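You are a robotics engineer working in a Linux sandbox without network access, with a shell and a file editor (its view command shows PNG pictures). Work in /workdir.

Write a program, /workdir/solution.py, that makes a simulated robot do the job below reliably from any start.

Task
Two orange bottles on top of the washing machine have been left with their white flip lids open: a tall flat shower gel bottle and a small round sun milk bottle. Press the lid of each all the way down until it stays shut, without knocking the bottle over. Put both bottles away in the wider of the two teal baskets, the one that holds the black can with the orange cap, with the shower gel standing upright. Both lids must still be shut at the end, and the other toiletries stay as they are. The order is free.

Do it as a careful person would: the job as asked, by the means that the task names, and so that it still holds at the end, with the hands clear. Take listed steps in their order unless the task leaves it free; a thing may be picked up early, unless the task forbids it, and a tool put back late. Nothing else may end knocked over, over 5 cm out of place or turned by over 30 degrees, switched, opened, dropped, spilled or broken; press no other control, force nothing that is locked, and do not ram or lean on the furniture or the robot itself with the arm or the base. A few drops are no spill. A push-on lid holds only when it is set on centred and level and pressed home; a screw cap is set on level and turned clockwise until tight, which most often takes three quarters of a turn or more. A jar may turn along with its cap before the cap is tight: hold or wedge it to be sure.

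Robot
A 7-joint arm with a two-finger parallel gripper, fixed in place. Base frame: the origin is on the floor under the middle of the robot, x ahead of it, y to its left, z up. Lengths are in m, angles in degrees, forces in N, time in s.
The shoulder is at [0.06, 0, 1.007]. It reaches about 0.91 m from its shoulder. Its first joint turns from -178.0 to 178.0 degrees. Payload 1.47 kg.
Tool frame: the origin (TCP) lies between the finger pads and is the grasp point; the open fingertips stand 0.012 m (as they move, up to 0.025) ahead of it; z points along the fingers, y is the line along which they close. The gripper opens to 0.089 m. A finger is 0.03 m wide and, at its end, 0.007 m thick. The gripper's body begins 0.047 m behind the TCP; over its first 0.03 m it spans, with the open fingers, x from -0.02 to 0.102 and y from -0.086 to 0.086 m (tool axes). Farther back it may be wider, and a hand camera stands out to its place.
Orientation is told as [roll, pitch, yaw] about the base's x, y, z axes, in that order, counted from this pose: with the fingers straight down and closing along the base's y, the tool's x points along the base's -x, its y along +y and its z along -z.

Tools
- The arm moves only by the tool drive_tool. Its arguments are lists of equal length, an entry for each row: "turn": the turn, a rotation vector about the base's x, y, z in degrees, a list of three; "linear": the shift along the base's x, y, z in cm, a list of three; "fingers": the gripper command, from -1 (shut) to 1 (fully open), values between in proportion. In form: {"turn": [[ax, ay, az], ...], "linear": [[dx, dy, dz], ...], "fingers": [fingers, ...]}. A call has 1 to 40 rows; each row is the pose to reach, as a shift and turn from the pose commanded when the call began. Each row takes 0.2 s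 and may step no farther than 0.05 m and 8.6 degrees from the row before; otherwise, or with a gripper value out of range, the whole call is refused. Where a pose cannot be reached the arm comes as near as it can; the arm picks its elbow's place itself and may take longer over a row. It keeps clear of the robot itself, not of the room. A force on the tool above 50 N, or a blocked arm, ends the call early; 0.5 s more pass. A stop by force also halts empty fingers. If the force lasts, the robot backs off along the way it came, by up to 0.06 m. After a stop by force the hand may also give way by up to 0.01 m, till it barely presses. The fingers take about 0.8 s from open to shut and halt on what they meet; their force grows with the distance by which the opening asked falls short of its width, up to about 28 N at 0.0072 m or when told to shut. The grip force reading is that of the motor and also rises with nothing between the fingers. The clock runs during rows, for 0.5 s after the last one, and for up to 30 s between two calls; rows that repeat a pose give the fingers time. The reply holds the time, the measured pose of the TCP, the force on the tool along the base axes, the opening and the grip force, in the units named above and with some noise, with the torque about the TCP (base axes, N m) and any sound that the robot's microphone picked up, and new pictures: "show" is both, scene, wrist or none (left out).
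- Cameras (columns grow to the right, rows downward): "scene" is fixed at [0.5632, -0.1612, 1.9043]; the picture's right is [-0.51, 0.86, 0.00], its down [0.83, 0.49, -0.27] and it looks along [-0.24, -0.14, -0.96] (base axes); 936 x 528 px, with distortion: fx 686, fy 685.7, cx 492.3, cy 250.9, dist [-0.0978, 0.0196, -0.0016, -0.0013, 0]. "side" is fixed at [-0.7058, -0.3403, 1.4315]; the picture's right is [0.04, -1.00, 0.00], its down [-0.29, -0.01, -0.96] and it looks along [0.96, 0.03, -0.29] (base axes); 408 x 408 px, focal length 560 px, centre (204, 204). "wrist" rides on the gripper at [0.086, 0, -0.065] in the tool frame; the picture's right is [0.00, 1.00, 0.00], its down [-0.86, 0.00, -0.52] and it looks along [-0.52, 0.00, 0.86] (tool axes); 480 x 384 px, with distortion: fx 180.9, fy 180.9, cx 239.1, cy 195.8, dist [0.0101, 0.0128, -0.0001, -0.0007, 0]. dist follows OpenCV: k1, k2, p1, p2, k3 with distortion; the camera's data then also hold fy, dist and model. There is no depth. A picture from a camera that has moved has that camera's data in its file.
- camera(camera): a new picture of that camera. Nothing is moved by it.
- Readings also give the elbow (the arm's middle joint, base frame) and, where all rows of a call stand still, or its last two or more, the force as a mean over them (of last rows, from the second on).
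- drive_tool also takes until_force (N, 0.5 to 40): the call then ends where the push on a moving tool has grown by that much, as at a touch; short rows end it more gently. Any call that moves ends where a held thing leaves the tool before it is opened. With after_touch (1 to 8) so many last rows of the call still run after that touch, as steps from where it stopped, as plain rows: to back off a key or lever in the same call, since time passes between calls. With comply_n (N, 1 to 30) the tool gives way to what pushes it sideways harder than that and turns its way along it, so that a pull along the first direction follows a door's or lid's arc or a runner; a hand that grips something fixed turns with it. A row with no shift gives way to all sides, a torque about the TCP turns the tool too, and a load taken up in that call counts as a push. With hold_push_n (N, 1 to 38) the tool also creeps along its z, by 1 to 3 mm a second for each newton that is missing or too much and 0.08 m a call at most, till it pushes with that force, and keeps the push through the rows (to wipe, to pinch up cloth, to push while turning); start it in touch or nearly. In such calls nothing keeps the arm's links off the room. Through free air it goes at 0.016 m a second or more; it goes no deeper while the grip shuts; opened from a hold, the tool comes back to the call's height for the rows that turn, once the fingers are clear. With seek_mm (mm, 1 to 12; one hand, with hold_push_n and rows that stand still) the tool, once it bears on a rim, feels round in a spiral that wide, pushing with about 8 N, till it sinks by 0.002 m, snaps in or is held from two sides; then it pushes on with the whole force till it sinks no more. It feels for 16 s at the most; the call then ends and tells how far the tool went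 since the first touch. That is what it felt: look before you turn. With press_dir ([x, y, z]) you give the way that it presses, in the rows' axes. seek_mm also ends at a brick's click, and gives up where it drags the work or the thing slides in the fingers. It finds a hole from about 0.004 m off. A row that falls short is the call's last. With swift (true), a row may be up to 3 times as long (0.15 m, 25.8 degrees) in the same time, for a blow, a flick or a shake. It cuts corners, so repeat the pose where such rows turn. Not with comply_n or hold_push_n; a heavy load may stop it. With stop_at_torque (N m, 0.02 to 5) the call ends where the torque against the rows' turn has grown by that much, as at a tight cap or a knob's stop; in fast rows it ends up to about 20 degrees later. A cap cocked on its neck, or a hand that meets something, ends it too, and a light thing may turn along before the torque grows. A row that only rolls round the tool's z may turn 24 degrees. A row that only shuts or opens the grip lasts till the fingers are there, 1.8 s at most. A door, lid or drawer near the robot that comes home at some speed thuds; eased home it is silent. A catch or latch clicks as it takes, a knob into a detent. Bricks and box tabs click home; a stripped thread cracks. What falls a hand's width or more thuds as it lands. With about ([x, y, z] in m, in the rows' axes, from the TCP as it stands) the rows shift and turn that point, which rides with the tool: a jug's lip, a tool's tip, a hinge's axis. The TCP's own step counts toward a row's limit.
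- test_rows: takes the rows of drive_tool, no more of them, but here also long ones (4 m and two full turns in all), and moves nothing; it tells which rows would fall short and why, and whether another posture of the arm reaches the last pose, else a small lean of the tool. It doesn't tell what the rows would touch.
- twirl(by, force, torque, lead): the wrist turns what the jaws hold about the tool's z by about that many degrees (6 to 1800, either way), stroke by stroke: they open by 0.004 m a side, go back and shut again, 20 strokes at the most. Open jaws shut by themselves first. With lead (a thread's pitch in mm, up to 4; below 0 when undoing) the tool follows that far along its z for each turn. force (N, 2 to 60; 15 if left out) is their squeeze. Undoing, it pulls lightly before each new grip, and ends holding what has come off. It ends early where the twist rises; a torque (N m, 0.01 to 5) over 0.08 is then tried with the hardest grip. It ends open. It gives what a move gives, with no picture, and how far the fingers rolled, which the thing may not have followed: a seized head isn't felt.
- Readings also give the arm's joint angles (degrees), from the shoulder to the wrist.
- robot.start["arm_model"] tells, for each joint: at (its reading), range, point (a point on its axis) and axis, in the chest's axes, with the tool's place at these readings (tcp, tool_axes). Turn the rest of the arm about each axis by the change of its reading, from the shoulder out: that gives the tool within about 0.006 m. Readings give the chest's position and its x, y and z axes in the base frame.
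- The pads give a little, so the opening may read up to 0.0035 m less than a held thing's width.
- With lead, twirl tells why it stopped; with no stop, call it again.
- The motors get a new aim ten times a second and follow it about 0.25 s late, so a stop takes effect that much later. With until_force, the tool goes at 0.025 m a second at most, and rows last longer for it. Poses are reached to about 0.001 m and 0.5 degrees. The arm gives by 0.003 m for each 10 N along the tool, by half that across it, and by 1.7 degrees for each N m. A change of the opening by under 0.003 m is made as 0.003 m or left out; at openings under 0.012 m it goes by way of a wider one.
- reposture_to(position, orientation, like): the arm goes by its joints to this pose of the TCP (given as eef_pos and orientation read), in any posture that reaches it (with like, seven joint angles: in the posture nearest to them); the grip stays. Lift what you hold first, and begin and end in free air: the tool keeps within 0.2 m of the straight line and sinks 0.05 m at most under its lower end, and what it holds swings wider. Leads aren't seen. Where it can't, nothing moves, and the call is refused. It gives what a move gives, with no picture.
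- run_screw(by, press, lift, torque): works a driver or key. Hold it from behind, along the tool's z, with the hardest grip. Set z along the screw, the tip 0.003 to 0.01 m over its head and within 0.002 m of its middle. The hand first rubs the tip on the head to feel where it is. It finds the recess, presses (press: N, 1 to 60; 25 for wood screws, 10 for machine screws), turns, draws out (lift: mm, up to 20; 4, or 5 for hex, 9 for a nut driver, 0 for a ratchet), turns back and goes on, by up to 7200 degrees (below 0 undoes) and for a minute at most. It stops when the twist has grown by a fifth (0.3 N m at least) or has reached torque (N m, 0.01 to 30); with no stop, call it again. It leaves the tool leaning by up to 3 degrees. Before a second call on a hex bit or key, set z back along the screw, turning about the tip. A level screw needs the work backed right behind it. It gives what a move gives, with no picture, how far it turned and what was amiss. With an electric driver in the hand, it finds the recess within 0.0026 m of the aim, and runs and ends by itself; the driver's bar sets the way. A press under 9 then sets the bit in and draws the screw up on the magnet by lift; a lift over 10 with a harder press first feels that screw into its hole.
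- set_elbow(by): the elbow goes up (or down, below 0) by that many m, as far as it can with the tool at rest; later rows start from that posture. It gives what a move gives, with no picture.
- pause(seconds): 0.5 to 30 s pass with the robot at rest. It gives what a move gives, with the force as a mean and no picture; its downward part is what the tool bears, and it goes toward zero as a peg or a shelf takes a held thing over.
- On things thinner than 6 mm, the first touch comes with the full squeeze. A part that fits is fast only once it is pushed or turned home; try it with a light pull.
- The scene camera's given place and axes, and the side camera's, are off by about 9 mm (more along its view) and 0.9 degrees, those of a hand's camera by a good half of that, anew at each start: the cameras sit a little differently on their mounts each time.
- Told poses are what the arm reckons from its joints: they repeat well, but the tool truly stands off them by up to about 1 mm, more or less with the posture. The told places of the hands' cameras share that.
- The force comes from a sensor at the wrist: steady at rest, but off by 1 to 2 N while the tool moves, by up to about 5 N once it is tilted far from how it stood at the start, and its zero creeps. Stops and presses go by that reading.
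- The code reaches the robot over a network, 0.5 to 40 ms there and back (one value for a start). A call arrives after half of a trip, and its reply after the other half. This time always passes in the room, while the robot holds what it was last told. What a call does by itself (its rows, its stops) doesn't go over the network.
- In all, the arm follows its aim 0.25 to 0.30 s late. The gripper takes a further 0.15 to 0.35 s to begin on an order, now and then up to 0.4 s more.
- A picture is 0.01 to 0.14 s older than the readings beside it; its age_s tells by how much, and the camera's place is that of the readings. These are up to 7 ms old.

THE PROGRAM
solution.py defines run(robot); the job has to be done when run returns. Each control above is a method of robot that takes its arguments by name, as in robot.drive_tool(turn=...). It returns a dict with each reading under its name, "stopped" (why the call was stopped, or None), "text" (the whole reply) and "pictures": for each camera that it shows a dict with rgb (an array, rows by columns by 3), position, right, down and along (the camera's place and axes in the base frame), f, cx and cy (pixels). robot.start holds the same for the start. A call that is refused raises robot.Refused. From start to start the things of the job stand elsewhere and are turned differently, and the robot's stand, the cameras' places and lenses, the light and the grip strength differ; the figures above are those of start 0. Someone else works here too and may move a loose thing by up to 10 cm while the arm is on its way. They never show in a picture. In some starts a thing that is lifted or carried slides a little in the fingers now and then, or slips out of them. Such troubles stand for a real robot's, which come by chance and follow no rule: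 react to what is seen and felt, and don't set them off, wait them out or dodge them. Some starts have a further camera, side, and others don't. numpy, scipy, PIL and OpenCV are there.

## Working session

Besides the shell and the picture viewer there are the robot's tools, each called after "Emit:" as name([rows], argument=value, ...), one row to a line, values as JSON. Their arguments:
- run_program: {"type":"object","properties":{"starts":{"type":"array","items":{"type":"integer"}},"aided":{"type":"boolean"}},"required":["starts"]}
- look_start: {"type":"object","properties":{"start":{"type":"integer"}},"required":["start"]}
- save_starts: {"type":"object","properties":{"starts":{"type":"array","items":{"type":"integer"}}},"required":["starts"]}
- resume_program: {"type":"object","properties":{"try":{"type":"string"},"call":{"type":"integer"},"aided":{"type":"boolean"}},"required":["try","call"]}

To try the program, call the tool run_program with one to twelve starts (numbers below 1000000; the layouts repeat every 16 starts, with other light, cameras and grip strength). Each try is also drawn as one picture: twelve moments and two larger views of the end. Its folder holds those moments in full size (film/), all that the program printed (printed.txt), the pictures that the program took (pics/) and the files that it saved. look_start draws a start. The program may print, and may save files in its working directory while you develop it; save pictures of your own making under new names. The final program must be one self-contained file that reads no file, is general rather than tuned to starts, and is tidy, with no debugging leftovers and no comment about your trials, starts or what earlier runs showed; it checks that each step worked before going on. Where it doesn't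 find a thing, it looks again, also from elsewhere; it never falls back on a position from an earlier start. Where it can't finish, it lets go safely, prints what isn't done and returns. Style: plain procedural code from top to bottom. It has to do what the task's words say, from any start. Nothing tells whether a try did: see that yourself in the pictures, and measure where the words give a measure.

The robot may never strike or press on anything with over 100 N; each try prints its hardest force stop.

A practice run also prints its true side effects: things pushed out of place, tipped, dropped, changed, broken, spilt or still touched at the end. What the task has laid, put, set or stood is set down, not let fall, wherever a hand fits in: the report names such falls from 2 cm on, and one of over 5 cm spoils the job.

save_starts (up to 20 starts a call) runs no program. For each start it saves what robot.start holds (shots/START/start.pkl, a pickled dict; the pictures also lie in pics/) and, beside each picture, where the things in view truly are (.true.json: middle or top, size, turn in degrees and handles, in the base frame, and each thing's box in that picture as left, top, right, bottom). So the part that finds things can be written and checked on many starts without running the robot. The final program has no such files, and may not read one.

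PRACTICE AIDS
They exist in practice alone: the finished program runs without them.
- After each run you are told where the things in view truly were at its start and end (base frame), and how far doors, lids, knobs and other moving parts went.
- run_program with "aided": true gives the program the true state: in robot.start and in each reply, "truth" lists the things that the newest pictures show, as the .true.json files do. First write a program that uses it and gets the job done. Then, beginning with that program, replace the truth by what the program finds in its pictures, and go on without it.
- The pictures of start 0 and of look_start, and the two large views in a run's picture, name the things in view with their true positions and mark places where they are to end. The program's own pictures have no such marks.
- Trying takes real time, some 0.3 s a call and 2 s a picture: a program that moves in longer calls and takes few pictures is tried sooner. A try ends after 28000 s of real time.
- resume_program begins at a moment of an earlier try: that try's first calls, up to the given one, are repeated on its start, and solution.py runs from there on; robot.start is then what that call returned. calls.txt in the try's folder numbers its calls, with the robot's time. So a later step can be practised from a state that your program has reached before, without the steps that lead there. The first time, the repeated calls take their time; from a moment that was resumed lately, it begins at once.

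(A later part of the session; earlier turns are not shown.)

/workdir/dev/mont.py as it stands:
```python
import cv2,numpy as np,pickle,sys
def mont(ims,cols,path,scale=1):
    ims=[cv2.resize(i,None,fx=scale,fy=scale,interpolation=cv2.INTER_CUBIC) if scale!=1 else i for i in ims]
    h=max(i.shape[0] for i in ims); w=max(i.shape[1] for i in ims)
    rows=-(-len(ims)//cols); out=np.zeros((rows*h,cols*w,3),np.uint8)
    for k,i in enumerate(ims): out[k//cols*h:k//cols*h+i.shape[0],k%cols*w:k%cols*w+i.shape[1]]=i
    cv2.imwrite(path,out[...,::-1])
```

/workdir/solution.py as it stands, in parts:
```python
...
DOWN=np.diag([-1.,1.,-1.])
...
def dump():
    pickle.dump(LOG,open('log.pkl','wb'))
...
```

Emit:
run_program(starts=[14], aided=true)

```text
start 14: the program ran to its end; ended at 102 s after 150 calls; force stops 0; side effects: none; picture: runs/005_start14/film.png
truly, at the start (base frame, m): peach shower gel flip lid middle [0.345, -0.348, 1.024], turned to 100.0 degrees (shut 0.0, open 150.0); travel sun milk flip lid middle [0.341, -0.546, 0.944], turned to 100.0 degrees (shut 0.0, open 150.0); shower gel bottle middle [0.364, -0.344, 0.931], turned 101.0 degrees; big teal basket top [0.52, -0.096, 0.856], turned -176.0 degrees; travel bottle middle [0.336, -0.527, 0.891], turned -164.0 degrees; rose body lotion pump middle [0.357, -0.241, 1.037], slid to -0.0 (shut 0.0, open 0.012); lotion bottle middle [0.363, -0.243, 0.929], turned -110.0 degrees; toner bottle cap middle [0.527, -0.374, 0.975], turned 162.0 degrees; washer power button middle [0.271, -0.4, 0.753], slid to -0.0 (shut 0.0, open 0.003); extra rinse button middle [0.271, -0.455, 0.753], slid to -0.0 (shut 0.0, open 0.003)
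truly, at the end (base frame, m): peach shower gel flip lid middle [0.357, -0.344, 1.019], turned to 0.1 degrees (shut 0.0, open 150.0); travel sun milk flip lid middle [0.34, -0.542, 0.94], turned to 8.6 degrees (shut 0.0, open 150.0); shower gel bottle middle [0.357, -0.344, 0.931], turned 101.0 degrees; big teal basket top [0.52, -0.096, 0.856], turned -176.0 degrees; travel bottle middle [0.34, -0.542, 0.891], turned -163.0 degrees; toner bottle cap middle [0.527, -0.374, 0.975], turned 162.0 degrees; cotton bud box middle [0.557, -0.439, 0.921], turned -179.0 degrees; toner bottle middle [0.527, -0.374, 0.919], turned 162.0 degrees; washer start button middle [0.271, -0.515, 0.753], slid to -0.0 (shut 0.0, open 0.003); mascara cap middle [0.566, -0.385, 0.949], turned -169.0 degrees; extra rinse button middle [0.271, -0.455, 0.753], slid to -0.0 (shut 0.0, open 0.003); rose body lotion pump middle [0.357, -0.241, 1.037], slid to -0.0 (shut 0.0, open 0.012); mascara tube middle [0.566, -0.385, 0.896], turned -169.0 degrees; lotion bottle middle [0.363, -0.243, 0.929], turned -110.0 degrees; washer power button middle [0.271, -0.4, 0.753], slid to -0.0 (shut 0.0, open 0.003); storage basket middle [0.595, -0.396, 0.92], turned -174.0 degrees
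truly, parts that move: peach shower gel flip lid turns from 0 (shut) to 150 (open) degrees: 100 at the start, 0.1 to 100 on the way, 0.1 at the end; travel sun milk flip lid turns from 0 (shut) to 150 (open) degrees: 100 at the start, 5.3 to 100 on the way, 8.6 at the end; rose body lotion pump slides from 0 (shut) to 12 (open) mm: -0 at the start, -0 to -0 on the way, -0 at the end; washer power button slides from 0 (shut) to 3 (open) mm: -0 at the start, -0 to -0 on the way, -0 at the end; extra rinse button slides from 0 (shut) to 3 (open) mm: -0 at the start, -0 to -0 on the way, -0 at the end; programme dial turns from 0 (shut) to 315 (open) degrees: 0 at the start, 0 to 0 on the way, 0 at the end; washer start button slides from 0 (shut) to 3 (open) mm: -0 at the start, -0 to -0 on the way, -0 at the end; cedar shower gel flip lid turns from 0 (shut) to 150 (open) degrees: -0 at the start, -0 to -0 on the way, -0 at the end
38, -0.533, 0.893], 8, -164.0))
32 [0.84, -2.06, 3.03] 0.0231 (50.6, ([0.338, -0.533, 0.893], 8, -165.0))
{'t': 73.3, 'eef_pos': [0.3354, -0.5263, 0.9637], 'orientation': [0.0, -56.1, -74.2], 'ft_force': [0.6, -1.6, -0.2], 'gripper_width': 0.044, 'gripper_force': 0.0, 'stopped': None} (50.5, ([0.339, -0.541, 0.891], 0, -163.0))
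{'t': 76.3, 'eef_pos': [0.3386, -0.5349, 1.0017], 'orientation': [-0.3, -24.5, -74.2], 'ft_force': [0.1, -0.6, 0.1], 'gripper_width': 0.0, 'gripper_force': 22.8, 'stopped': None} (50.5, ([0.339, -0.541, 0.891], 0, -163.0))
1 30 29.5 [0.24, -0.65, 0.26] [0.16, 0.02, 0.01] (50.5, ([0.339, -0.541, 0.891], 0, -163.0)) []
1 27 26.7 [0.41, -0.7, 0.55] [0.12, 0.05, -0.01] (50.5, ([0.339, -0.541, 0.891], 0, -163.0)) []
1 25 24.4 [0.38, -0.48, 0.87] [0.12, 0.07, -0.01] (38.8, ([0.34, -0.543, 0.892], 3, -163.0)) []
3 23 22.6 [0.25, -0.36, 0.52] [0.08, 0.02, 0.0] (31.5, ([0.34, -0.543, 0.892], 3, -163.0)) []
6 20 19.4 [0.43, -0.51, 0.58] [0.12, 0.03, -0.01] (21.3, ([0.34, -0.543, 0.892], 2, -163.0)) []
9 17 16.9 [0.36, -0.68, 0.52] [0.15, 0.07, -0.01] (14.9, ([0.34, -0.543, 0.892], 2, -163.0)) []
11 15 14.6 [0.19, -0.87, 0.28] [0.16, 0.05, 0.0] (8.6, ([0.339, -0.541, 0.891], 0, -163.0)) []
12 14 13.9 [0.27, -0.78, 0.51] [0.13, 0.04, -0.01] (8.5, ([0.339, -0.541, 0.891], 0, -163.0)) []
12 13 13.7 [0.28, -0.57, 1.79] [0.12, 0.07, -0.02] (8.1, ([0.339, -0.541, 0.891], 0, -163.0)) []
12 12 13.4 [0.08, -0.34, 3.57] [0.12, 0.04, -0.01] (7.7, ([0.339, -0.541, 0.891], 0, -163.0)) []
12 11 13.1 [-0.22, 0.22, 4.74] [0.14, 0.1, -0.03] (7.4, ([0.34, -0.541, 0.891], 0, -163.0)) []
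12 10 12.9 [-0.46, 0.68, 5.92] [0.12, 0.1, -0.02] (7.1, ([0.34, -0.541, 0.891], 0, -163.0)) []
12 9 12.9 [-0.45, 0.82, 6.27] [0.1, 0.07, -0.02] (7.1, ([0.34, -0.541, 0.891], 0, -163.0)) []
12 8 12.8 [-0.64, 1.36, 7.52] [0.17, 0.1, -0.02] (6.8, ([0.34, -0.541, 0.891], 0, -163.0)) []
12 7 12.7 [-0.8, 1.7, 8.67] [0.17, 0.11, -0.02] (6.5, ([0.34, -0.542, 0.891], 0, -163.0)) []
12 6 12.6 [-1.11, 2.09, 9.81] [0.14, 0.05, 0.0] (6.3, ([0.34, -0.542, 0.891], 0, -163.0)) []
12 5 12.5 [-1.25, 2.38, 10.93] [0.16, 0.04, 0.01] (6.0, ([0.34, -0.542, 0.891], 1, -163.0)) []
12 4 12.2 [-1.06, 2.53, 11.75] [0.18, 0.12, -0.03] (5.9, ([0.34, -0.542, 0.891], 0, -163.0)) []
12 3 12.2 [-1.19, 2.82, 13.03] [0.17, 0.08, -0.01] (5.6, ([0.34, -0.542, 0.891], 0, -163.0)) []
12 2 12.1 [-1.05, 3.04, 14.1] [0.2, 0.11, -0.02] (5.3, ([0.34, -0.542, 0.891], 1, -163.0)) []
(8.6, ([0.34, -0.542, 0.891], 0, -163.0))
```

```bash
cd /workdir; cat $(ls -d runs/* | tail -1)/printed.txt | head -42 | cut -c1-260
```

```text
back axis [-0.41489259 -0.08043836  0.90630779] u [ 0.98171952  0.19033338 -0.        ]
{'t': 10.7, 'eef_pos': [0.3329, -0.3493, 1.0382], 'orientation': [-0.1, 24.9, -169.0], 'ft_force': [-0.1, 0.1, -1.0], 'gripper_width': 0.0639, 'gripper_force': 0.0, 'stopped': None} (100.0, ([0.364, -0.344, 0.931], 0, 101.0))
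{'t': 13.4, 'eef_pos': [0.3328, -0.3496, 1.0383], 'orientation': [-0.1, 24.9, -169.1], 'ft_force': [-0.1, -0.3, -0.9], 'gripper_width': 0.0444, 'gripper_force': 16.4, 'stopped': None} (100.0, ([0.364, -0.344, 0.931], 0, 101.0))
-15 [-0.03, -0.3, -0.02] 0.0444 (90.2, ([0.364, -0.344, 0.931], 0, 101.0))
-5 [0.09, 0.15, -0.2] 0.0444 (80.2, ([0.363, -0.344, 0.931], 0, 101.0))
5 [-0.39, 0.33, 1.14] 0.0444 (70.2, ([0.363, -0.344, 0.931], 0, 101.0))
15 [-0.82, 0.11, 2.05] 0.0444 (60.9, ([0.362, -0.344, 0.931], 1, 101.0))
25 [-1.17, 0.42, 3.95] 0.0444 (51.2, ([0.361, -0.344, 0.931], 2, 101.0))
32 [-1.18, 0.4, 4.17] 0.0444 (44.1, ([0.36, -0.344, 0.932], 2, 101.0))
{'t': 23.7, 'eef_pos': [0.3626, -0.3435, 1.0434], 'orientation': [-0.1, -32.1, -168.8], 'ft_force': [-0.4, -0.3, 0.9], 'gripper_width': 0.0636, 'gripper_force': 0.2, 'stopped': None} (44.0, ([0.357, -0.344, 0.931], 0, 101.0))
{'t': 26.6, 'eef_pos': [0.354, -0.3456, 1.082], 'orientation': [-0.3, -0.1, -169.0], 'ft_force': [0.3, 0.1, 0.3], 'gripper_width': 0.0, 'gripper_force': 19.3, 'stopped': None} (44.0, ([0.357, -0.344, 0.931], 0, 101.0))
1 30 29.6 [0.1, 0.05, 0.32] [-0.01, 0.03, 0.01] (44.0, ([0.357, -0.344, 0.931], 0, 101.0)) []
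1 27 26.4 [0.24, 0.19, 0.12] [-0.02, 0.01, 0.01] (44.0, ([0.357, -0.344, 0.931], 0, 101.0)) []
1 25 24.7 [0.22, 0.08, 0.59] [0.01, 0.0, 0.0] (43.2, ([0.357, -0.344, 0.931], 0, 101.0)) []
3 23 22.5 [0.12, -0.16, 0.32] [0.02, -0.01, 0.01] (34.3, ([0.357, -0.344, 0.931], 0, 101.0)) []
6 20 20.2 [0.32, 0.13, 0.71] [-0.04, 0.02, 0.01] (24.4, ([0.356, -0.344, 0.931], 0, 101.0)) []
9 17 16.6 [-0.06, 0.0, 0.24] [-0.01, -0.02, 0.0] (12.0, ([0.357, -0.344, 0.931], 0, 101.0)) []
11 15 15.4 [0.34, -0.3, 1.37] [-0.07, 0.0, 0.01] (8.3, ([0.356, -0.344, 0.931], 0, 101.0)) []
12 14 15.0 [-0.02, -0.45, 2.52] [-0.03, -0.01, 0.01] (7.9, ([0.357, -0.344, 0.931], 0, 101.0)) []
12 13 14.7 [-0.21, -0.43, 4.04] [-0.07, 0.01, 0.01] (7.4, ([0.357, -0.344, 0.931], 0, 101.0)) []
12 12 14.5 [-0.19, -0.83, 5.62] [-0.05, 0.02, 0.0] (6.9, ([0.357, -0.344, 0.931], 0, 101.0)) []
12 11 14.7 [-0.07, -1.07, 6.71] [-0.07, 0.0, 0.0] (6.6, ([0.357, -0.344, 0.931], 0, 101.0)) []
12 10 14.4 [-0.45, 0.44, 8.18] [-0.04, 0.0, 0.0] (6.1, ([0.357, -0.344, 0.931], 0, 101.0)) []
12 9 14.4 [-0.5, 0.42, 8.27] [-0.04, 0.03, 0.0] (6.1, ([0.357, -0.344, 0.931], 0, 101.0)) []
12 8 13.9 [-0.43, -0.22, 9.38] [-0.08, -0.01, 0.0] (5.7, ([0.357, -0.344, 0.931], 0, 101.0)) []
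12 7 12.7 [0.16, 1.34, 8.93] [-0.01, -0.03, -0.02] (1.1, ([0.357, -0.344, 0.931], 0, 101.0)) []
12 6 12.4 [-0.11, 1.53, 10.58] [-0.05, 0.0, -0.02] (0.7, ([0.357, -0.344, 0.931], 0, 101.0)) []
12 5 12.4 [-0.28, 2.05, 11.09] [-0.03, 0.03, -0.02] (0.7, ([0.357, -0.344, 0.931], 0, 101.0)) ['heard: click']
12 4 12.3 [-0.76, 2.68, 12.72] [-0.05, 0.05, -0.02] (0.5, ([0.357, -0.344, 0.931], 0, 101.0)) []
12 3 12.3 [-0.53, 1.29, 13.69] [-0.05, 0.07, 0.02] (0.3, ([0.357, -0.344, 0.931], 0, 101.0)) []
12 2 12.2 [-1.0, 3.05, 15.59] [0.0, 0.15, -0.01] (0.1, ([0.357, -0.344, 0.931], 0, 101.0)) []
(0.1, ([0.357, -0.344, 0.931], 0, 101.0))
back axis [ 0.11442203 -0.40683387  0.90630779] u [-0.27074558  0.96265094 -0.        ]
{'t': 60.5, 'eef_pos': [0.3443, -0.5567, 0.9592], 'orientation': [0.1, 0.8, -74.4], 'ft_force': [0.0, -0.1, 0.2], 'gripper_width': 0.044, 'gripper_force': 0.1, 'stopped': None} (100.0, ([0.336, -0.527, 0.891], 0, -164.0))
{'t': 62.9, 'eef_pos': [0.3444, -0.5567, 0.9593], 'orientation': [0.2, 0.8, -74.4], 'ft_force': [-0.1, 0.0, 0.2], 'gripper_width': 0.0231, 'gripper_force': 16.5, 'stopped': None} (100.0, ([0.336, -0.527, 0.891], 0, -164.0))
-15 [0.36, -0.32, 0.92] 0.0231 (92.0, ([0.336, -0.529, 0.892], 2, -164.0))
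-5 [1.26, -0.76, 2.71] 0.0231 (83.7, ([0.337, -0.53, 0.892], 4, -164.0))
5 [-0.11, -1.55, 2.95] 0.0231 (74.9, ([0.336, -0.531, 0.892], 5, -165.0))
15 [0.08, -1.68, 3.53] 0.0231 (66.4, ([0.336, -0.532, 0.893], 7, -165.0))
25 [0.3, -1.73, 2.4] 0.0231 (57.4, ([0.338, -0.533, 0.893], 8, -164.0))
32 [0.84, -2.06, 3.03] 0.0231 (50.6, ([0.338, -0.533, 0.893], 8, -165.0))
{'t': 73.3, 'eef_pos': [0.3354, -0.5263, 0.9637], 'orientation': [0.0, -56.1, -74.2], 'ft_force': [0.6, -1.6, -0.2], 'gripper_width': 0.044, 'gripper_force': 0.0, 'stopped': None} (50.5, ([0.339, -0.541, 0.891], 0, -163.0))
```

```bash
cd /workdir/dev; cat > geo.py <<'E'
import numpy as np,cv2
def proj(c,P):
    P=np.asarray(P,float); d=P-c['position']; x=d@c['right']; y=d@c['down']; z=d@c['along']
    x=x/z;y=y/z
    k=c.get('dist',np.zeros(5)); r2=x*x+y*y; rad=1+k[0]*r2+k[1]*r2*r2
    xd=x*rad+2*k[2]*x*y+k[3]*(r2+2*x*x); yd=y*rad+k[2]*(r2+2*y*y)+2*k[3]*x*y
    return np.stack([c['f']*xd+c['cx'],c.get('fy',c['f'])*yd+c['cy']],-1)
E
python3 - <<'E'
from mont import *
from geo import *
L=pickle.load(open('../runs/002_start0/log.pkl','rb'))
sel=[l for l in L if l['cam']=='side']
st=pickle.load(open('../shots/0/start.pkl','rb'))
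items=[(st['pictures']['side'],np.array(st['eef_pos']),np.diag([-1,1,-1.]),1)]+[(sel[i]['pic'],sel[i]['cmd'][0],sel[i]['cmd'][1],1) for i in (1,3)]+[(sel[-1]['pic'],np.array([0.4673,-0.2744,1.129]),sel[-1]['cmd'][1],0)]
ims=[]
for c,p,R,ax in items:
    s=4; c0=proj(c,p+[0,0,0.06]); x0,y0=int(c0[0]-60),int(c0[1]-70)
    im=cv2.resize(np.ascontiguousarray(c['rgb'][y0:y0+140,x0:x0+120]),None,fx=s,fy=s,interpolation=cv2.INTER_CUBIC)
    for a in np.arange(-0.1,0.101,0.02):
        for z in np.arange(-0.16,0.041,0.02):
            v=np.zeros(3); v[ax]=a; v[2]=z
            q=(proj(c,p+R@v)-[x0,y0]+0.5)*s
            cv2.circle(im,(int(q[0]),int(q[1])),2,(255,0,0) if abs(a)<1e-6 or abs(z)<1e-6 else (0,255,0),-1)
    ims.append(im)
mont(ims,4,'/tmp/a.png')
E
```

```text
(no output)
```

View /tmp/a.png

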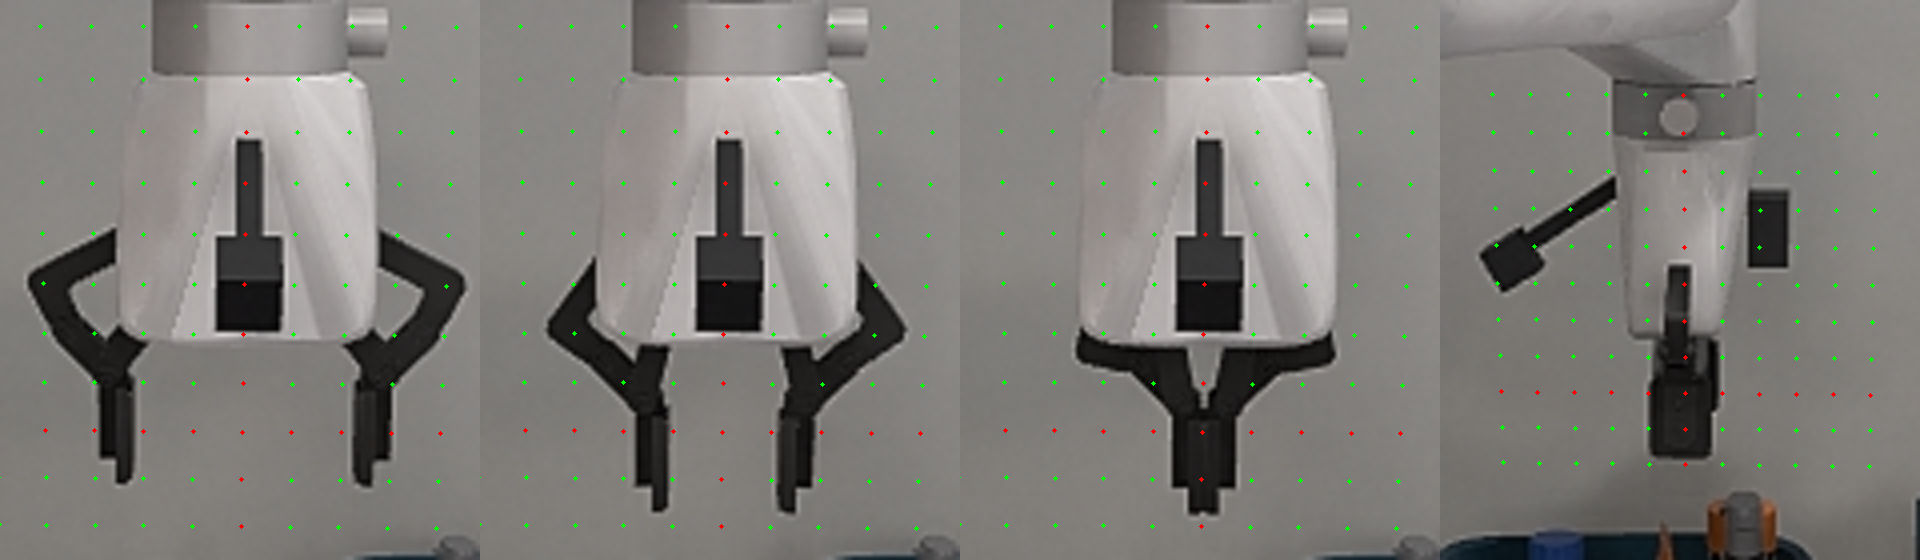

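```bash
cd /workdir/dev; cat > ba.py <<'E'
import numpy as np,cv2,pickle,time,itertools
from scipy.spatial.transform import Rotation as Rot
from scipy.optimize import least_squares
from geo import proj
def axes(c): return np.array([c['right'],c['down'],c['along']],float).T
def K(c): return np.array([[c['f'],0,c['cx']],[0,c.get('fy',c['f']),c['cy']],[0,0,1.]])
def fixed(c,m):
    A=axes(c); d=dict(c); d['position']=c['position']+A@m[:3]; B=A@Rot.from_rotvec(m[3:]).as_matrix()
    d['right'],d['down'],d['along']=B.T; return d
def feats(c):
    g=cv2.cvtColor(c['rgb'],cv2.COLOR_RGB2GRAY); g=cv2.createCLAHE(2.0,(4,4)).apply(g)
    mask=np.full(g.shape,255,np.uint8); mask[290:]=0; mask[215:,110:180]=0; mask[215:,295:370]=0
    kp,de=cv2.SIFT_create(contrastThreshold=0.015).detectAndCompute(g,mask)
    p=np.array([k.pt for k in kp])-0.25
    n=cv2.undistortPoints(p[:,None],K(c),c['dist'])[:,0]
    n=np.c_[n,np.ones(len(n))]; return n/np.linalg.norm(n,axis=1)[:,None],de
def calibrate(cs,verbose=False):
    F=[feats(c) for c in cs]; pairs=[]
    for i,j in itertools.combinations(range(len(cs)),2):
        ms=[a for a,b in cv2.BFMatcher().knnMatch(F[i][1],F[j][1],k=2) if a.distance<0.8*b.distance]
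        if ms: pairs.append((i,j,F[i][0][[m.queryIdx for m in ms]],F[j][0][[m.trainIdx for m in ms]]))
    def res(m):
        D=[fixed(c,m) for c in cs]; out=[]
        for i,j,a,b in pairs:
            a=a@axes(D[i]).T; b=b@axes(D[j]).T; t=D[j]['position']-D[i]['position']
            na=np.cross(t,a); nb=np.cross(t,b)
            out.append((na*b).sum(1)/np.sqrt((na*na).sum(1)+(nb*nb).sum(1)+1e-12)*cs[0]['f'])
        return np.concatenate(out)
    m=np.zeros(6); prior=np.array([.004]*3+[.007]*3)
    for gate,sc in((12,3),(5,1),(2,.4)):
        keep=np.abs(res(m))<gate
        s=least_squares(lambda m:np.r_[res(m)[keep],0.5*m/prior],m,loss='cauchy',f_scale=sc,x_scale=prior); m=s.x
    if verbose: print(len(keep),keep.sum(),np.median(np.abs(res(m)[keep])).round(2),(m[:3]*1000).round(1),np.degrees(m[3:]).round(2),'tool',(axes(cs[0])@m[:3]*1000).round(1))
    return m
if __name__=='__main__':
    L=pickle.load(open('../runs/002_start0/log.pkl','rb'))
    W=[l['pic'] for l in L if l['cam']=='wrist' and l['tag'] in('gel','small','basket')]
    W0=W[0]
    for sub in(W,W[:6],[W[0],W[2],W[4]],[W[0],W[1],W[2]],[W[0],W[1],W[2],W[3]],W[6:12],W[12:]):
        t=time.time(); m=calibrate(sub,True); print('  ',(axes(W0)@m[:3]*1000).round(1),round(time.time()-t,2))
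E
python3 ba.py
```

```text
12511 4242 0.19 [-1.3  0.6  0.4] [-0.03  0.44  0.18] tool [ 0.7 -1.3 -0. ]
   [ 0.7 -1.3 -0. ] 8.77
635 167 0.25 [-1.8  0.1 -0.1] [-0.02  0.48  0.13] tool [ 0.1 -1.8  0.1]
   [ 0.1 -1.8  0.1] 1.02
105 19 0.14 [1.1 0.  0. ] [0.83 0.28 0.08] tool [ 0.1  1.1 -0. ]
   [ 0.1  1.1 -0. ] 0.34
95 20 0.82 [-5.8  0.2  0.1] [-0.79  1.19  0.08] tool [ 0.2 -5.8  0. ]
   [ 0.2 -5.8  0. ] 0.34
225 48 0.38 [-1.2  0.1  0. ] [0.12 0.43 0.13] tool [ 0.1 -1.2  0. ]
   [ 0.1 -1.2  0. ] 0.54
1356 518 0.18 [-1.1 -0.2 -0.1] [-0.08  0.45  0.14] tool [-1.1 -0.1  0. ]
   [-0.2 -1.1  0. ] 0.98
2672 1482 0.25 [-0.2  0.3  0.1] [-0.14  0.29  0.13] tool [ 0.3 -0.2  0.1]
   [ 0.3 -0.2  0.1] 1.81
```

```bash
cd /workdir/dev; cat > b1.py <<'E'
from ba import *
from mont import mont
L=pickle.load(open('../runs/002_start0/log.pkl','rb'))
m=np.r_[np.array([-1.3,0.6,0.4])/1000,np.radians([-0.03,0.44,0.18])]
W=[fixed(l['pic'],m) for l in L if l['cam']=='wrist' and l['tag'] in('basket',)]
b=np.array([0.601,-0.225]); Rz=Rot.from_euler('z',4,degrees=True).as_matrix()[:2,:2]
g=np.arange(-160,160)/1000
X,Y=np.meshgrid(g,g,indexing='ij'); P=np.stack([X,Y],-1)@Rz.T+b
def ortho(c,z):
    q=proj(c,np.dstack([P,np.full(X.shape,z)])).astype(np.float32)
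    return cv2.remap(c['rgb'],q[...,0],q[...,1],cv2.INTER_LINEAR)
ims=[]
for z in(0.97,0.98,0.99):
    o=np.dstack([ortho(W[i],z)[...,2] for i in(1,3,4)])
    o=np.clip(o*2.,0,255).astype(np.uint8); o=cv2.resize(o,None,fx=2,fy=2)
    o[::40,::2]=255;o[::2,::40]=255
    ims.append(o)
mont(ims,3,'/tmp/a.png')
E
python3 b1.py
```

```text
(no output)
```

View /tmp/a.png

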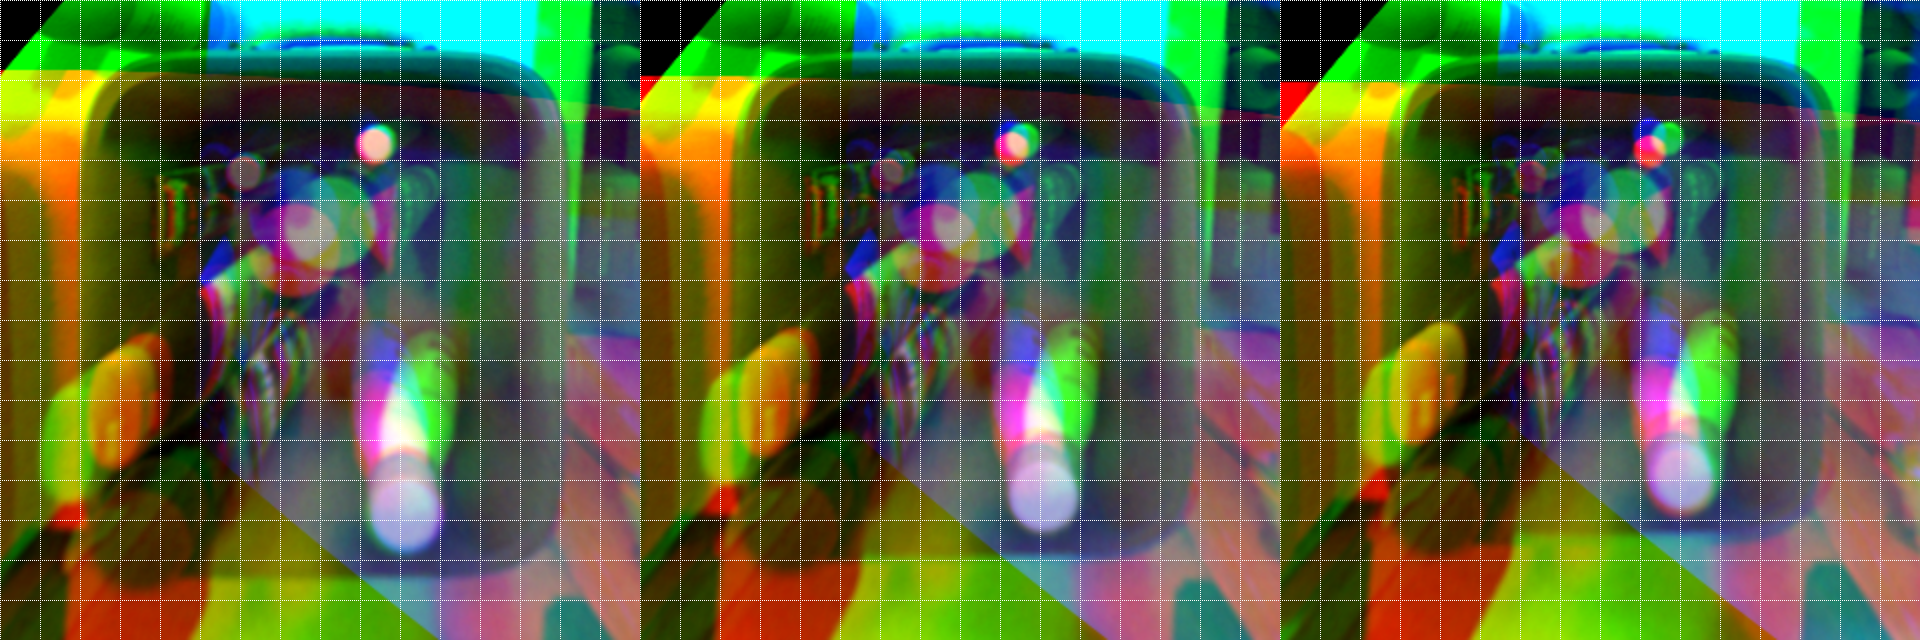

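```bash
cd /workdir/dev && cat > mo.py <<'E'
import numpy as np, cv2, pickle
from scipy.spatial.transform import Rotation as Rot
UP=np.array([0,0,1.]); DOWN=np.diag([-1.,1.,-1.]); SHOULDER=np.array([0.06,0,1.007]); OPEN=0.0888
LOG=[]
def turn(v): return Rot.from_rotvec(v,degrees=True).as_matrix()
def bearing(p): return np.degrees(np.arctan2(p[1]-SHOULDER[1],p[0]-SHOULDER[0]))
def unit(a): return np.array([np.cos(np.radians(a)),np.sin(np.radians(a)),0.])
def axes_of(q): return turn([q[3],q[4],0])@turn([0,0,q[5]])@DOWN
def pose_of(p,R):
    ax=np.cross(-UP,R[:,2]); s=np.linalg.norm(ax)
    lean=ax/max(s,1e-9)*np.degrees(np.arctan2(s,-R[2,2]))
    M=turn(-lean)@R@DOWN; b=bearing(p)
    return np.r_[p,lean[:2],b+(np.degrees(np.arctan2(M[1,0],M[0,0]))-b)%360]
def stretch(q):
    z=axes_of(q)[:,2]; v=q[:3]-0.2468*z-SHOULDER; a=v@z
    return np.hypot(a,np.linalg.norm(v-a*z)-0.076)
def leaned(q,pivot=0.):
    # lean outward until reachable, about the point `pivot` m along the tool's z
    R=axes_of(q); c=q[:3]+pivot*R[:,2]; t=-np.cross(UP,unit(bearing(q)))
    for a in np.arange(0,40,0.5):
        M=turn(t*a)@R; n=pose_of(c-pivot*M[:,2],M); n[5]=q[5]+(n[5]-q[5]+180)%360-180
        if stretch(n)<0.635: break
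    return n
def tipz(w): return 0.012+np.sqrt(0.055**2-(w/2-0.0089)**2)-0.04204
def here(A): r=A['r']; return pose_of(np.array(r['eef_pos']),Rot.from_euler('xyz',r['orientation'],degrees=True).as_matrix()@DOWN)
def rows(A,qs,**kw):
    for k in range(0,len(qs),20):
        q0=here(A); R0=axes_of(q0); ch=qs[k:k+20]
        r=A['robot'].drive_tool(turn=[Rot.from_matrix(axes_of(q)@R0.T).as_rotvec(degrees=True).tolist() for q in ch],linear=[((q[:3]-q0[:3])*100).tolist() for q in ch],fingers=[float(np.clip(2*A['w']/OPEN-1,-1,1))]*len(ch),**kw)
        A['r']=r
        snd=[l for l in r['text'].split('\n') if 'heard' in l]
        if snd or r['stopped']: print('   t',r['t'],'stopped:',r['stopped'],snd,r['eef_pos'],r['ft_force'],r['gripper_width'])
        if r['stopped']: return False
    e=here(A)-qs[-1]
    if np.linalg.norm(e[:3])>0.004 or np.abs(e[3:]).max()>2: print('   SHORT',e.round(3),A['r']['joint angles'])
    return True
def go(A,*ts,w=None,step=0.04,hold=1,pivot=0.,**kw):
    if w is not None: A['w']=w
    q=here(A); qs=[]
    for t in ts:
        t=np.array(t,float); n=int(max(1,np.ceil(np.linalg.norm(t[:3]-q[:3])/step),np.ceil(np.linalg.norm(t[3:]-q[3:])/6.5)))
        while True:
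            seg=[q]+[leaned(q+(t-q)*k/n,pivot) for k in range(1,n+1)]
            d=np.diff(seg,axis=0)
            if (np.linalg.norm(d[:,:3],axis=1).max()<0.047 and np.linalg.norm(d[:,3:],axis=1).max()<7.5) or n>80: break
            n+=1
        qs+=seg[1:]; q=seg[-1]
    return rows(A,qs+[qs[-1]]*hold,**kw)
def grip(A,w):
    A['w']=w; r=A['robot'].drive_tool(turn=[[0,0,0]]*2,linear=[[0,0,0]]*2,fingers=[float(np.clip(2*w/OPEN-1,-1,1))]*2); A['r']=r
    return r['gripper_width']
def snap(A,tag,cam='wrist'):
    r=A['robot'].camera(camera=cam)
    LOG.append(dict(tag=tag,cam=cam,pic=r['pictures'][cam],truth=r.get('truth'),q=here(A),w=A['r']['gripper_width'],t=A['r']['t']))
    for t in r.get('truth') or []:
        n=t['name']
        if n=='shower gel bottle' and abs(t['centre'][2]-0.937)<0.002 and abs(t['yaw']+179)<2: continue
        if n in('shower gel bottle','travel bottle','lotion bottle','big teal basket','peach shower gel flip lid','travel sun milk flip lid'):
            if n in A['T'] and n in('shower gel bottle','travel bottle','lotion bottle','big teal basket'):
                k='centre' if 'centre' in t else 'top'
                d=np.array(t[k])-A['T'][n][k]
                if np.linalg.norm(d)>0.012 and A.get('held')!=n: print('   MOVED',n,tag,A['r']['t'],d.round(3),A['T'][n]['yaw'],t['yaw'],t.get('tilt'))
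            A['T'][n]=t
    return r
E
cat > e4.py <<'E'
NAMES={'gel':('shower gel bottle','peach shower gel flip lid',0.044,0.163),'small':('travel bottle','travel sun milk flip lid',0.024,0.083)}
def P(x,y,z,yaw): return np.array([x,y,z,0,0,yaw])
def travel(A,t,z=1.10,**kw):
    q=here(A); a=q.copy(); a[2]=max(q[2],z); b=np.array(t,float); b[2]=max(b[2],z)
    return go(A,a,b,t,**kw)
def bottle(A,k):
    t=A['T'][NAMES[k][0]]; return np.array(t['centre'][:2]+[0.85]),t['yaw']
def job(A,k):
    name,lid,W,H=NAMES[k]
    c,yaw=bottle(A,k); b=bearing(c)
    rel=(40,85,130,175,220,265,310) if k=='gel' else (300,220,140,60)
    for a in rel:
        travel(A,P(c[0],c[1],1.10 if k=='gel' else 1.03,b+a),z=1.10 if k=='gel' or a==300 else 1.03,w=OPEN); snap(A,k+'_orbit')
    for attempt in range(3):
        c,yaw=bottle(A,k); ax=unit(yaw); u=np.cross(ax,UP); piv=c-0.012*u+H*UP
        best=None
        for flip in(0,180):
            for psi0 in(-25,-15,-35,-5,-45,5,-55,15):
                qs=[]
                R0=turn(np.cross(UP,u)*psi0)@turn([0,0,yaw+90+flip])@DOWN
                back=-R0[:,2]; fw=np.cross(np.cross(UP,u),back)
                p0=piv-0.0077*u+0.0118*UP-0.006*back-0.005*fw+tipz(W)*back
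                qs=[pose_of(p0+0.04*back,R0)]
                for d in np.arange(0,50,7):
                    M=turn(np.cross(UP,u)*d); qs.append(pose_of(piv+M@(p0-piv),M@R0))
                qs.append(pose_of(qs[-1][:3]-0.04*axes_of(qs[-1])[:,2],axes_of(qs[-1])))
                ok=all(stretch(q)<0.635 and 25<q[5]-bearing(q)<335 for q in qs)
                if ok and (best is None or abs(psi0+25)<best[0]): best=(abs(psi0+25),qs,psi0)
        if best is None: print('NO PLAN'); return
        qs=best[1]; print(k,'psi0',best[2])
        travel(A,qs[0],z=1.09 if k=='gel' else 1.03,w=W+0.02); snap(A,k+'_pre')
        if np.linalg.norm(bottle(A,k)[0]-c)<0.003: break
    go(A,qs[1],step=0.015); snap(A,k+'_around')
    print('grip',grip(A,W-0.006)); 
    rows(A,qs[2:-1]+[qs[-2]]); snap(A,k+'_swung'); print('swung',A['r']['ft_force'],A['T'][lid]['now'],A['T'][name]['tilt'])
    grip(A,W+0.02); go(A,qs[-1])
    q=here(A); go(A,P(c[0],c[1],piv[2]+0.065,q[5]),w=0); snap(A,k+'_half')
    c2,yaw=bottle(A,k); print('shift',(c2-c).round(3),A['T'][lid]['now']); c=c2; piv=c-0.012*u+H*UP
    def F(a,h): return P(*(piv+u*a/1000+UP*(h/1000+tipz(0))),q[5])
    go(A,F(2,30),F(3,25),F(8,21),F(13,16),step=0.004); go(A,F(13,30)); snap(A,k+'_nearly'); print('nearly',A['T'][lid]['now'],(bottle(A,k)[0]-c).round(3))
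    go(A,F(14,18)); go(A,F(14,5),until_force=2); z0=A['r']['eef_pos'][2]
    for i in range(12):
        r=A['r']=A['robot'].drive_tool(turn=[[0,0,0]]*3,linear=[[0,0,-0.15],[0,0,-0.3],[0,0,-0.3]],fingers=[-1]*3)
        print('  ',r['ft_force'],round((r['eef_pos'][2]-piv[2]-tipz(0))*1000,1),'click' in r['text'],r['stopped'])
        if 'click' in r['text'] or r['ft_force'][2]>40: break
    r=A['r']=A['robot'].drive_tool(turn=[[0,0,0]]*3,linear=[[0,0,1],[0,0,2],[0,0,3.5]],fingers=[-1]*3)
    go(A,F(14,18)); go(A,F(14,5),until_force=2); print('touch before/after',round((z0-piv[2]-tipz(0))*1000,1),round((A['r']['eef_pos'][2]-piv[2]-tipz(0))*1000,1))
    go(A,F(14,50)); grip(A,OPEN); snap(A,k+'_shut'); print('shut',A['T'][lid]['now'],(bottle(A,k)[0]-c).round(3))
    # basket
    B=A['T']['big teal basket']; bc=np.array(B['top']); by=B['yaw']+180
    off=(0.022,0.075) if k=='gel' else (-0.062,0.077)
    spot=bc+turn([0,0,by])@[off[0],off[1],0]
    for attempt in range(3):
        c,yaw=bottle(A,k); b=bearing(c)
        gy=b+90+(yaw-b-90)%180 if k=='gel' else b+180
        gz=(0.174-0.045 if k=='gel' else 0.094-0.026)+tipz(0.03)
        g=leaned(P(c[0],c[1],0.85+gz,gy))
        travel(A,g+[0,0,0.07,0,0,0],z=0.85+gz+0.07,w=0.06 if k=='gel' else 0.05); snap(A,k+'_pregrasp')
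        if np.linalg.norm(bottle(A,k)[0]-c)<0.003: break
    go(A,g,step=0.02); f0=A['r']['ft_force']; print('grasp',grip(A,0)); A['held']=name
    def rel(tag):
        snap(A,k+tag); t=A['T'][name]; q=here(A)
        print(tag,A['r']['t'],'in hand',((np.array(t['centre'])-q[:3])@axes_of(q)).round(3),'tilt',t['tilt'],'lean',q[3:5].round(0),'w',A['r']['gripper_width'],A['r']['ft_force'],t['centre'])
        return A['r']['gripper_width']>0.01
    rel('_gripped')
    top=1.062+gz if k=='gel' else 1.062+gz
    ok=go(A,g+[0,0,0.02,0,0,0],step=0.02,pivot=gz); ok=rel('_lift') and ok
    if not ok: return
    ok=go(A,np.r_[g[:2],top,g[3:]],pivot=gz); ok=rel('_up') and ok
    if not ok: return
    py=by+180
    ok=go(A,P(spot[0],spot[1],top,py),pivot=gz); ok=rel('_over') and ok
    if not ok: return
    ok=go(A,P(spot[0],spot[1],0.856+gz+0.02,py),step=0.025,pivot=gz); ok=rel('_in') and ok
    go(A,P(spot[0],spot[1],0.856+gz-0.006,py),until_force=3); rel('_down')
    grip(A,0.05 if k=='gel' else 0.036); q=here(A); go(A,np.r_[q[:2],1.10,q[3:]]); snap(A,k+'_placed')
def run(robot):
    A=dict(robot=robot,r=robot.start,w=OPEN,T={})
    snap(A,'start','scene')
    try:
        job(A,'gel'); job(A,'small')
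        snap(A,'end','scene')
    finally:
        pickle.dump(LOG,open('log.pkl','wb'))
E
cat mo.py e4.py > ../solution.py
```

```text
(no output)
```

Emit:
run_program(starts=[1], aided=true)

```text
start 1: the program ran to its end; ended at 151 s after 119 calls; force stops 0; side effects: none; picture: runs/006_start1/film.png
truly, at the start (base frame, m): peach shower gel flip lid middle [0.469, -0.478, 1.024], turned to 100.0 degrees (shut 0.0, open 150.0); travel sun milk flip lid middle [0.379, -0.567, 0.944], turned to 100.0 degrees (shut 0.0, open 150.0); shower gel bottle middle [0.45, -0.476, 0.931], turned -97.0 degrees; big teal basket top [0.613, -0.225, 0.856], turned -176.0 degrees; travel bottle middle [0.36, -0.566, 0.891], turned -93.0 degrees; rose body lotion pump middle [0.45, -0.37, 1.037], slid to -0.0 (shut 0.0, open 0.012); mascara cap middle [0.523, -0.204, 0.949], turned -177.0 degrees; mascara cap middle [0.542, -0.271, 0.949], turned -175.0 degrees; lotion bottle middle [0.456, -0.372, 0.929], turned -110.0 degrees; cedar shower gel flip lid middle [0.641, -0.301, 1.025], turned to -0.0 degrees (shut 0.0, open 150.0); mascara tube middle [0.523, -0.204, 0.896], turned -177.0 degrees; mascara tube middle [0.542, -0.271, 0.896], turned -175.0 degrees; clay mask tube middle [0.565, -0.192, 0.918], turned 180.0 degrees; face scrub tube middle [0.568, -0.312, 0.918], turned -176.0 degrees; hair wax jar lid middle [0.587, -0.246, 0.899], turned 117.0 degrees; shower gel bottle middle [0.641, -0.302, 0.937], turned -179.0 degrees
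truly, at the end (base frame, m): peach shower gel flip lid middle [0.627, -0.153, 1.025], turned to -0.0 degrees (shut 0.0, open 150.0); travel sun milk flip lid middle [0.543, -0.154, 0.945], turned to 0.0 degrees (shut 0.0, open 150.0); shower gel bottle middle [0.627, -0.153, 0.937], turned 4.0 degrees; big teal basket top [0.613, -0.225, 0.856], turned -176.0 degrees; travel bottle middle [0.544, -0.153, 0.897], turned -37.0 degrees; mascara cap middle [0.523, -0.204, 0.949], turned -177.0 degrees; mascara cap middle [0.542, -0.271, 0.949], turned -175.0 degrees; cedar shower gel flip lid middle [0.641, -0.301, 1.025], turned to -0.0 degrees (shut 0.0, open 150.0); clay mask tube middle [0.565, -0.192, 0.918], turned 180.0 degrees; toner bottle cap middle [0.701, -0.177, 0.975], turned 121.0 degrees; mascara tube middle [0.523, -0.204, 0.896], turned -177.0 degrees; hair wax jar lid middle [0.587, -0.246, 0.899], turned 117.0 degrees; storage basket middle [0.613, -0.225, 0.912], turned -176.0 degrees; toothpaste tube middle [0.653, -0.252, 0.931], turned -170.0 degrees; mascara tube middle [0.542, -0.271, 0.896], turned -175.0 degrees; deodorant can cap middle [0.709, -0.298, 0.992], turned 160.0 degrees
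truly, parts that move: peach shower gel flip lid turns from 0 (shut) to 150 (open) degrees: 100 at the start, -0 to 100.4 on the way, -0 at the end; travel sun milk flip lid turns from 0 (shut) to 150 (open) degrees: 100 at the start, -0 to 100 on the way, 0 at the end; rose body lotion pump slides from 0 (shut) to 12 (open) mm: -0 at the start, -0 to -0 on the way, -0 at the end; cedar shower gel flip lid turns from 0 (shut) to 150 (open) degrees: -0 at the start, -0 to -0 on the way, -0 at the end; cedar shower gel flip lid turns from 0 (shut) to 150 (open) degrees: -0 at the start, -0 to -0 on the way, -0 at the end; cedar shower gel flip lid turns from 0 (shut) to 150 (open) degrees: -0 at the start, -0 to -0 on the way, -0 at the end; volume conditioner flip lid turns from 0 (shut) to 150 (open) degrees: -0 at the start, -0 to -0 on the way, -0 at the end; extra rinse button slides from 0 (shut) to 3 (open) mm: -0 at the start, -0 to -0 on the way, -0 at the end
lt 0 lean [0. 0.] w 0.0308 [-0.1, -0.7, -2.5] [0.462, -0.481, 0.951]
_up 70.9 in hand [-0.     0.     0.073] tilt 13 lean [-10.  -8.] w 0.0308 [0.1, -0.3, -2.5] [0.451, -0.467, 1.141]
_over 74.8 in hand [-0.001  0.001  0.076] tilt 8 lean [-2. -8.] w 0.03 [-0.2, -0.1, -1.8] [0.617, -0.147, 1.138]
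_in 77.3 in hand [-0.001  0.002  0.078] tilt 1 lean [ 0. -0.] w 0.0288 [-0.1, -0.2, -2.5] [0.629, -0.15, 0.951]
   t 78.9 stopped: stopped in row 1: the force on the tool changed by as much as was asked; the commanded pose now lies on the row's line, as far along as the tool got [] [0.6294, -0.1493, 1.0164] [-0.1, -0.2, -2.1] 0.0288
_down 78.9 in hand [-0.002  0.002  0.078] tilt 2 lean [ 0. -0.] w 0.0288 [-0.1, -0.2, -2.1] [0.628, -0.151, 0.938]
small psi0 5
grip 0.0236
swung [0.3, -1.1, 3.9] 58.2 8
shift [ 0.013 -0.004  0.   ] 57.1
nearly 8.6 [0. 0. 0.]
   t 116.6 stopped: stopped in row 1: the force on the tool changed by as much as was asked; the commanded pose now lies on the row's line, as far along as the tool got [] [0.3718, -0.5707, 0.9721] [0.0, 0.2, 1.6] 0.0
   [0.0, -0.4, 4.4] 14.6 False None
   [-0.5, 0.1, 7.7] 14.3 False None
   [-1.1, 1.8, 11.5] 14.0 False None
   [-1.3, 2.2, 13.8] 13.8 False None
   [-1.6, 2.6, 17.4] 13.8 False None
   [-2.5, 2.0, 18.9] 11.9 True None
   t 126.8 stopped: stopped in row 1: the force on the tool changed by as much as was asked; the commanded pose now lies on the row's line, as far along as the tool got [] [0.3717, -0.5702, 0.9692] [-0.2, -0.3, 1.2] 0.0
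touch before/after 14.9 12.0
shut -0.0 [0.001 0.    0.   ]
grasp 0.0284
_gripped 138.6 in hand [-0.     0.     0.052] tilt 1 lean [ 0. -0.] w 0.0284 [0.1, 0.1, 0.6] [0.374, -0.57, 0.891]
_lift 139.8 in hand [-0.001 -0.001  0.051] tilt 2 lean [-0.  0.] w 0.0284 [-0.6, 0.1, -0.3] [0.374, -0.569, 0.912]
_up 141.7 in hand [ 0.    -0.001  0.051] tilt 11 lean [-10.  -5.] w 0.0284 [-0.7, -0.3, -0.5] [0.371, -0.563, 1.103]
_over 144.9 in hand [-0.001 -0.001  0.051] tilt 2 lean [ 0. -0.] w 0.0284 [-0.1, -0.3, -0.2] [0.545, -0.152, 1.103]
_in 147.3 in hand [-0.002  0.001  0.051] tilt 3 lean [0. 0.] w 0.0284 [-0.2, -0.2, -0.5] [0.543, -0.153, 0.917]
   t 148.4 stopped: stopped in row 1: the force on the tool changed by as much as was asked; the commanded pose now lies on the row's line, as far along as the tool got [] [0.5464, -0.1526, 0.9652] [-0.9, -0.3, 0.9] 0.0284
_down 148.4 in hand [-0.003  0.     0.051] tilt 3 lean [ 0. -0.] w 0.0284 [-0.9, -0.3, 0.9] [0.544, -0.153, 0.914]
```

```bash
cd /workdir; cat runs/006_start1/printed.txt | head -24 | cut -c1-260
```

```text
gel psi0 5
grip 0.0444
swung [-0.1, -0.6, 2.6] 55.7 4
shift [ 0.012 -0.005  0.   ] 55.4
nearly 8.7 [0. 0. 0.]
   t 46.5 stopped: stopped in row 1: the force on the tool changed by as much as was asked; the commanded pose now lies on the row's line, as far along as the tool got [] [0.4603, -0.4806, 1.0524] [-0.4, 0.4, 1.0] 0.0
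   [-0.4, 1.0, 4.1] 14.9 False None
   [-1.0, 1.4, 7.8] 14.5 False None
   [-1.4, 1.9, 11.6] 14.2 False None
   [-1.8, 1.9, 14.0] 14.0 False None
   [-2.3, 2.3, 17.6] 13.8 False None
   [-2.6, 2.8, 19.5] 12.1 True None
   t 56.6 stopped: stopped in row 2: the force on the tool changed by as much as was asked; the commanded pose now lies on the row's line, as far along as the tool got [] [0.4604, -0.4806, 1.0495] [-0.3, 0.2, 0.3] 0.0
touch before/after 15.2 12.3
shut -0.0 [0. 0. 0.]
grasp 0.0308
_gripped 67.8 in hand [-0.    -0.     0.073] tilt 0 lean [ 0. -0.] w 0.0308 [0.0, -0.2, 0.5] [0.462, -0.481, 0.931]
_lift 68.9 in hand [0.    0.    0.072] tilt 0 lean [0. 0.] w 0.0308 [-0.1, -0.7, -2.5] [0.462, -0.481, 0.951]
_up 70.9 in hand [-0.     0.     0.073] tilt 13 lean [-10.  -8.] w 0.0308 [0.1, -0.3, -2.5] [0.451, -0.467, 1.141]
_over 74.8 in hand [-0.001  0.001  0.076] tilt 8 lean [-2. -8.] w 0.03 [-0.2, -0.1, -1.8] [0.617, -0.147, 1.138]
_in 77.3 in hand [-0.001  0.002  0.078] tilt 1 lean [ 0. -0.] w 0.0288 [-0.1, -0.2, -2.5] [0.629, -0.15, 0.951]
   t 78.9 stopped: stopped in row 1: the force on the tool changed by as much as was asked; the commanded pose now lies on the row's line, as far along as the tool got [] [0.6294, -0.1493, 1.0164] [-0.1, -0.2, -2.1] 0.0288
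_down 78.9 in hand [-0.002  0.002  0.078] tilt 2 lean [ 0. -0.] w 0.0288 [-0.1, -0.2, -2.1] [0.628, -0.151, 0.938]
small psi0 5
```

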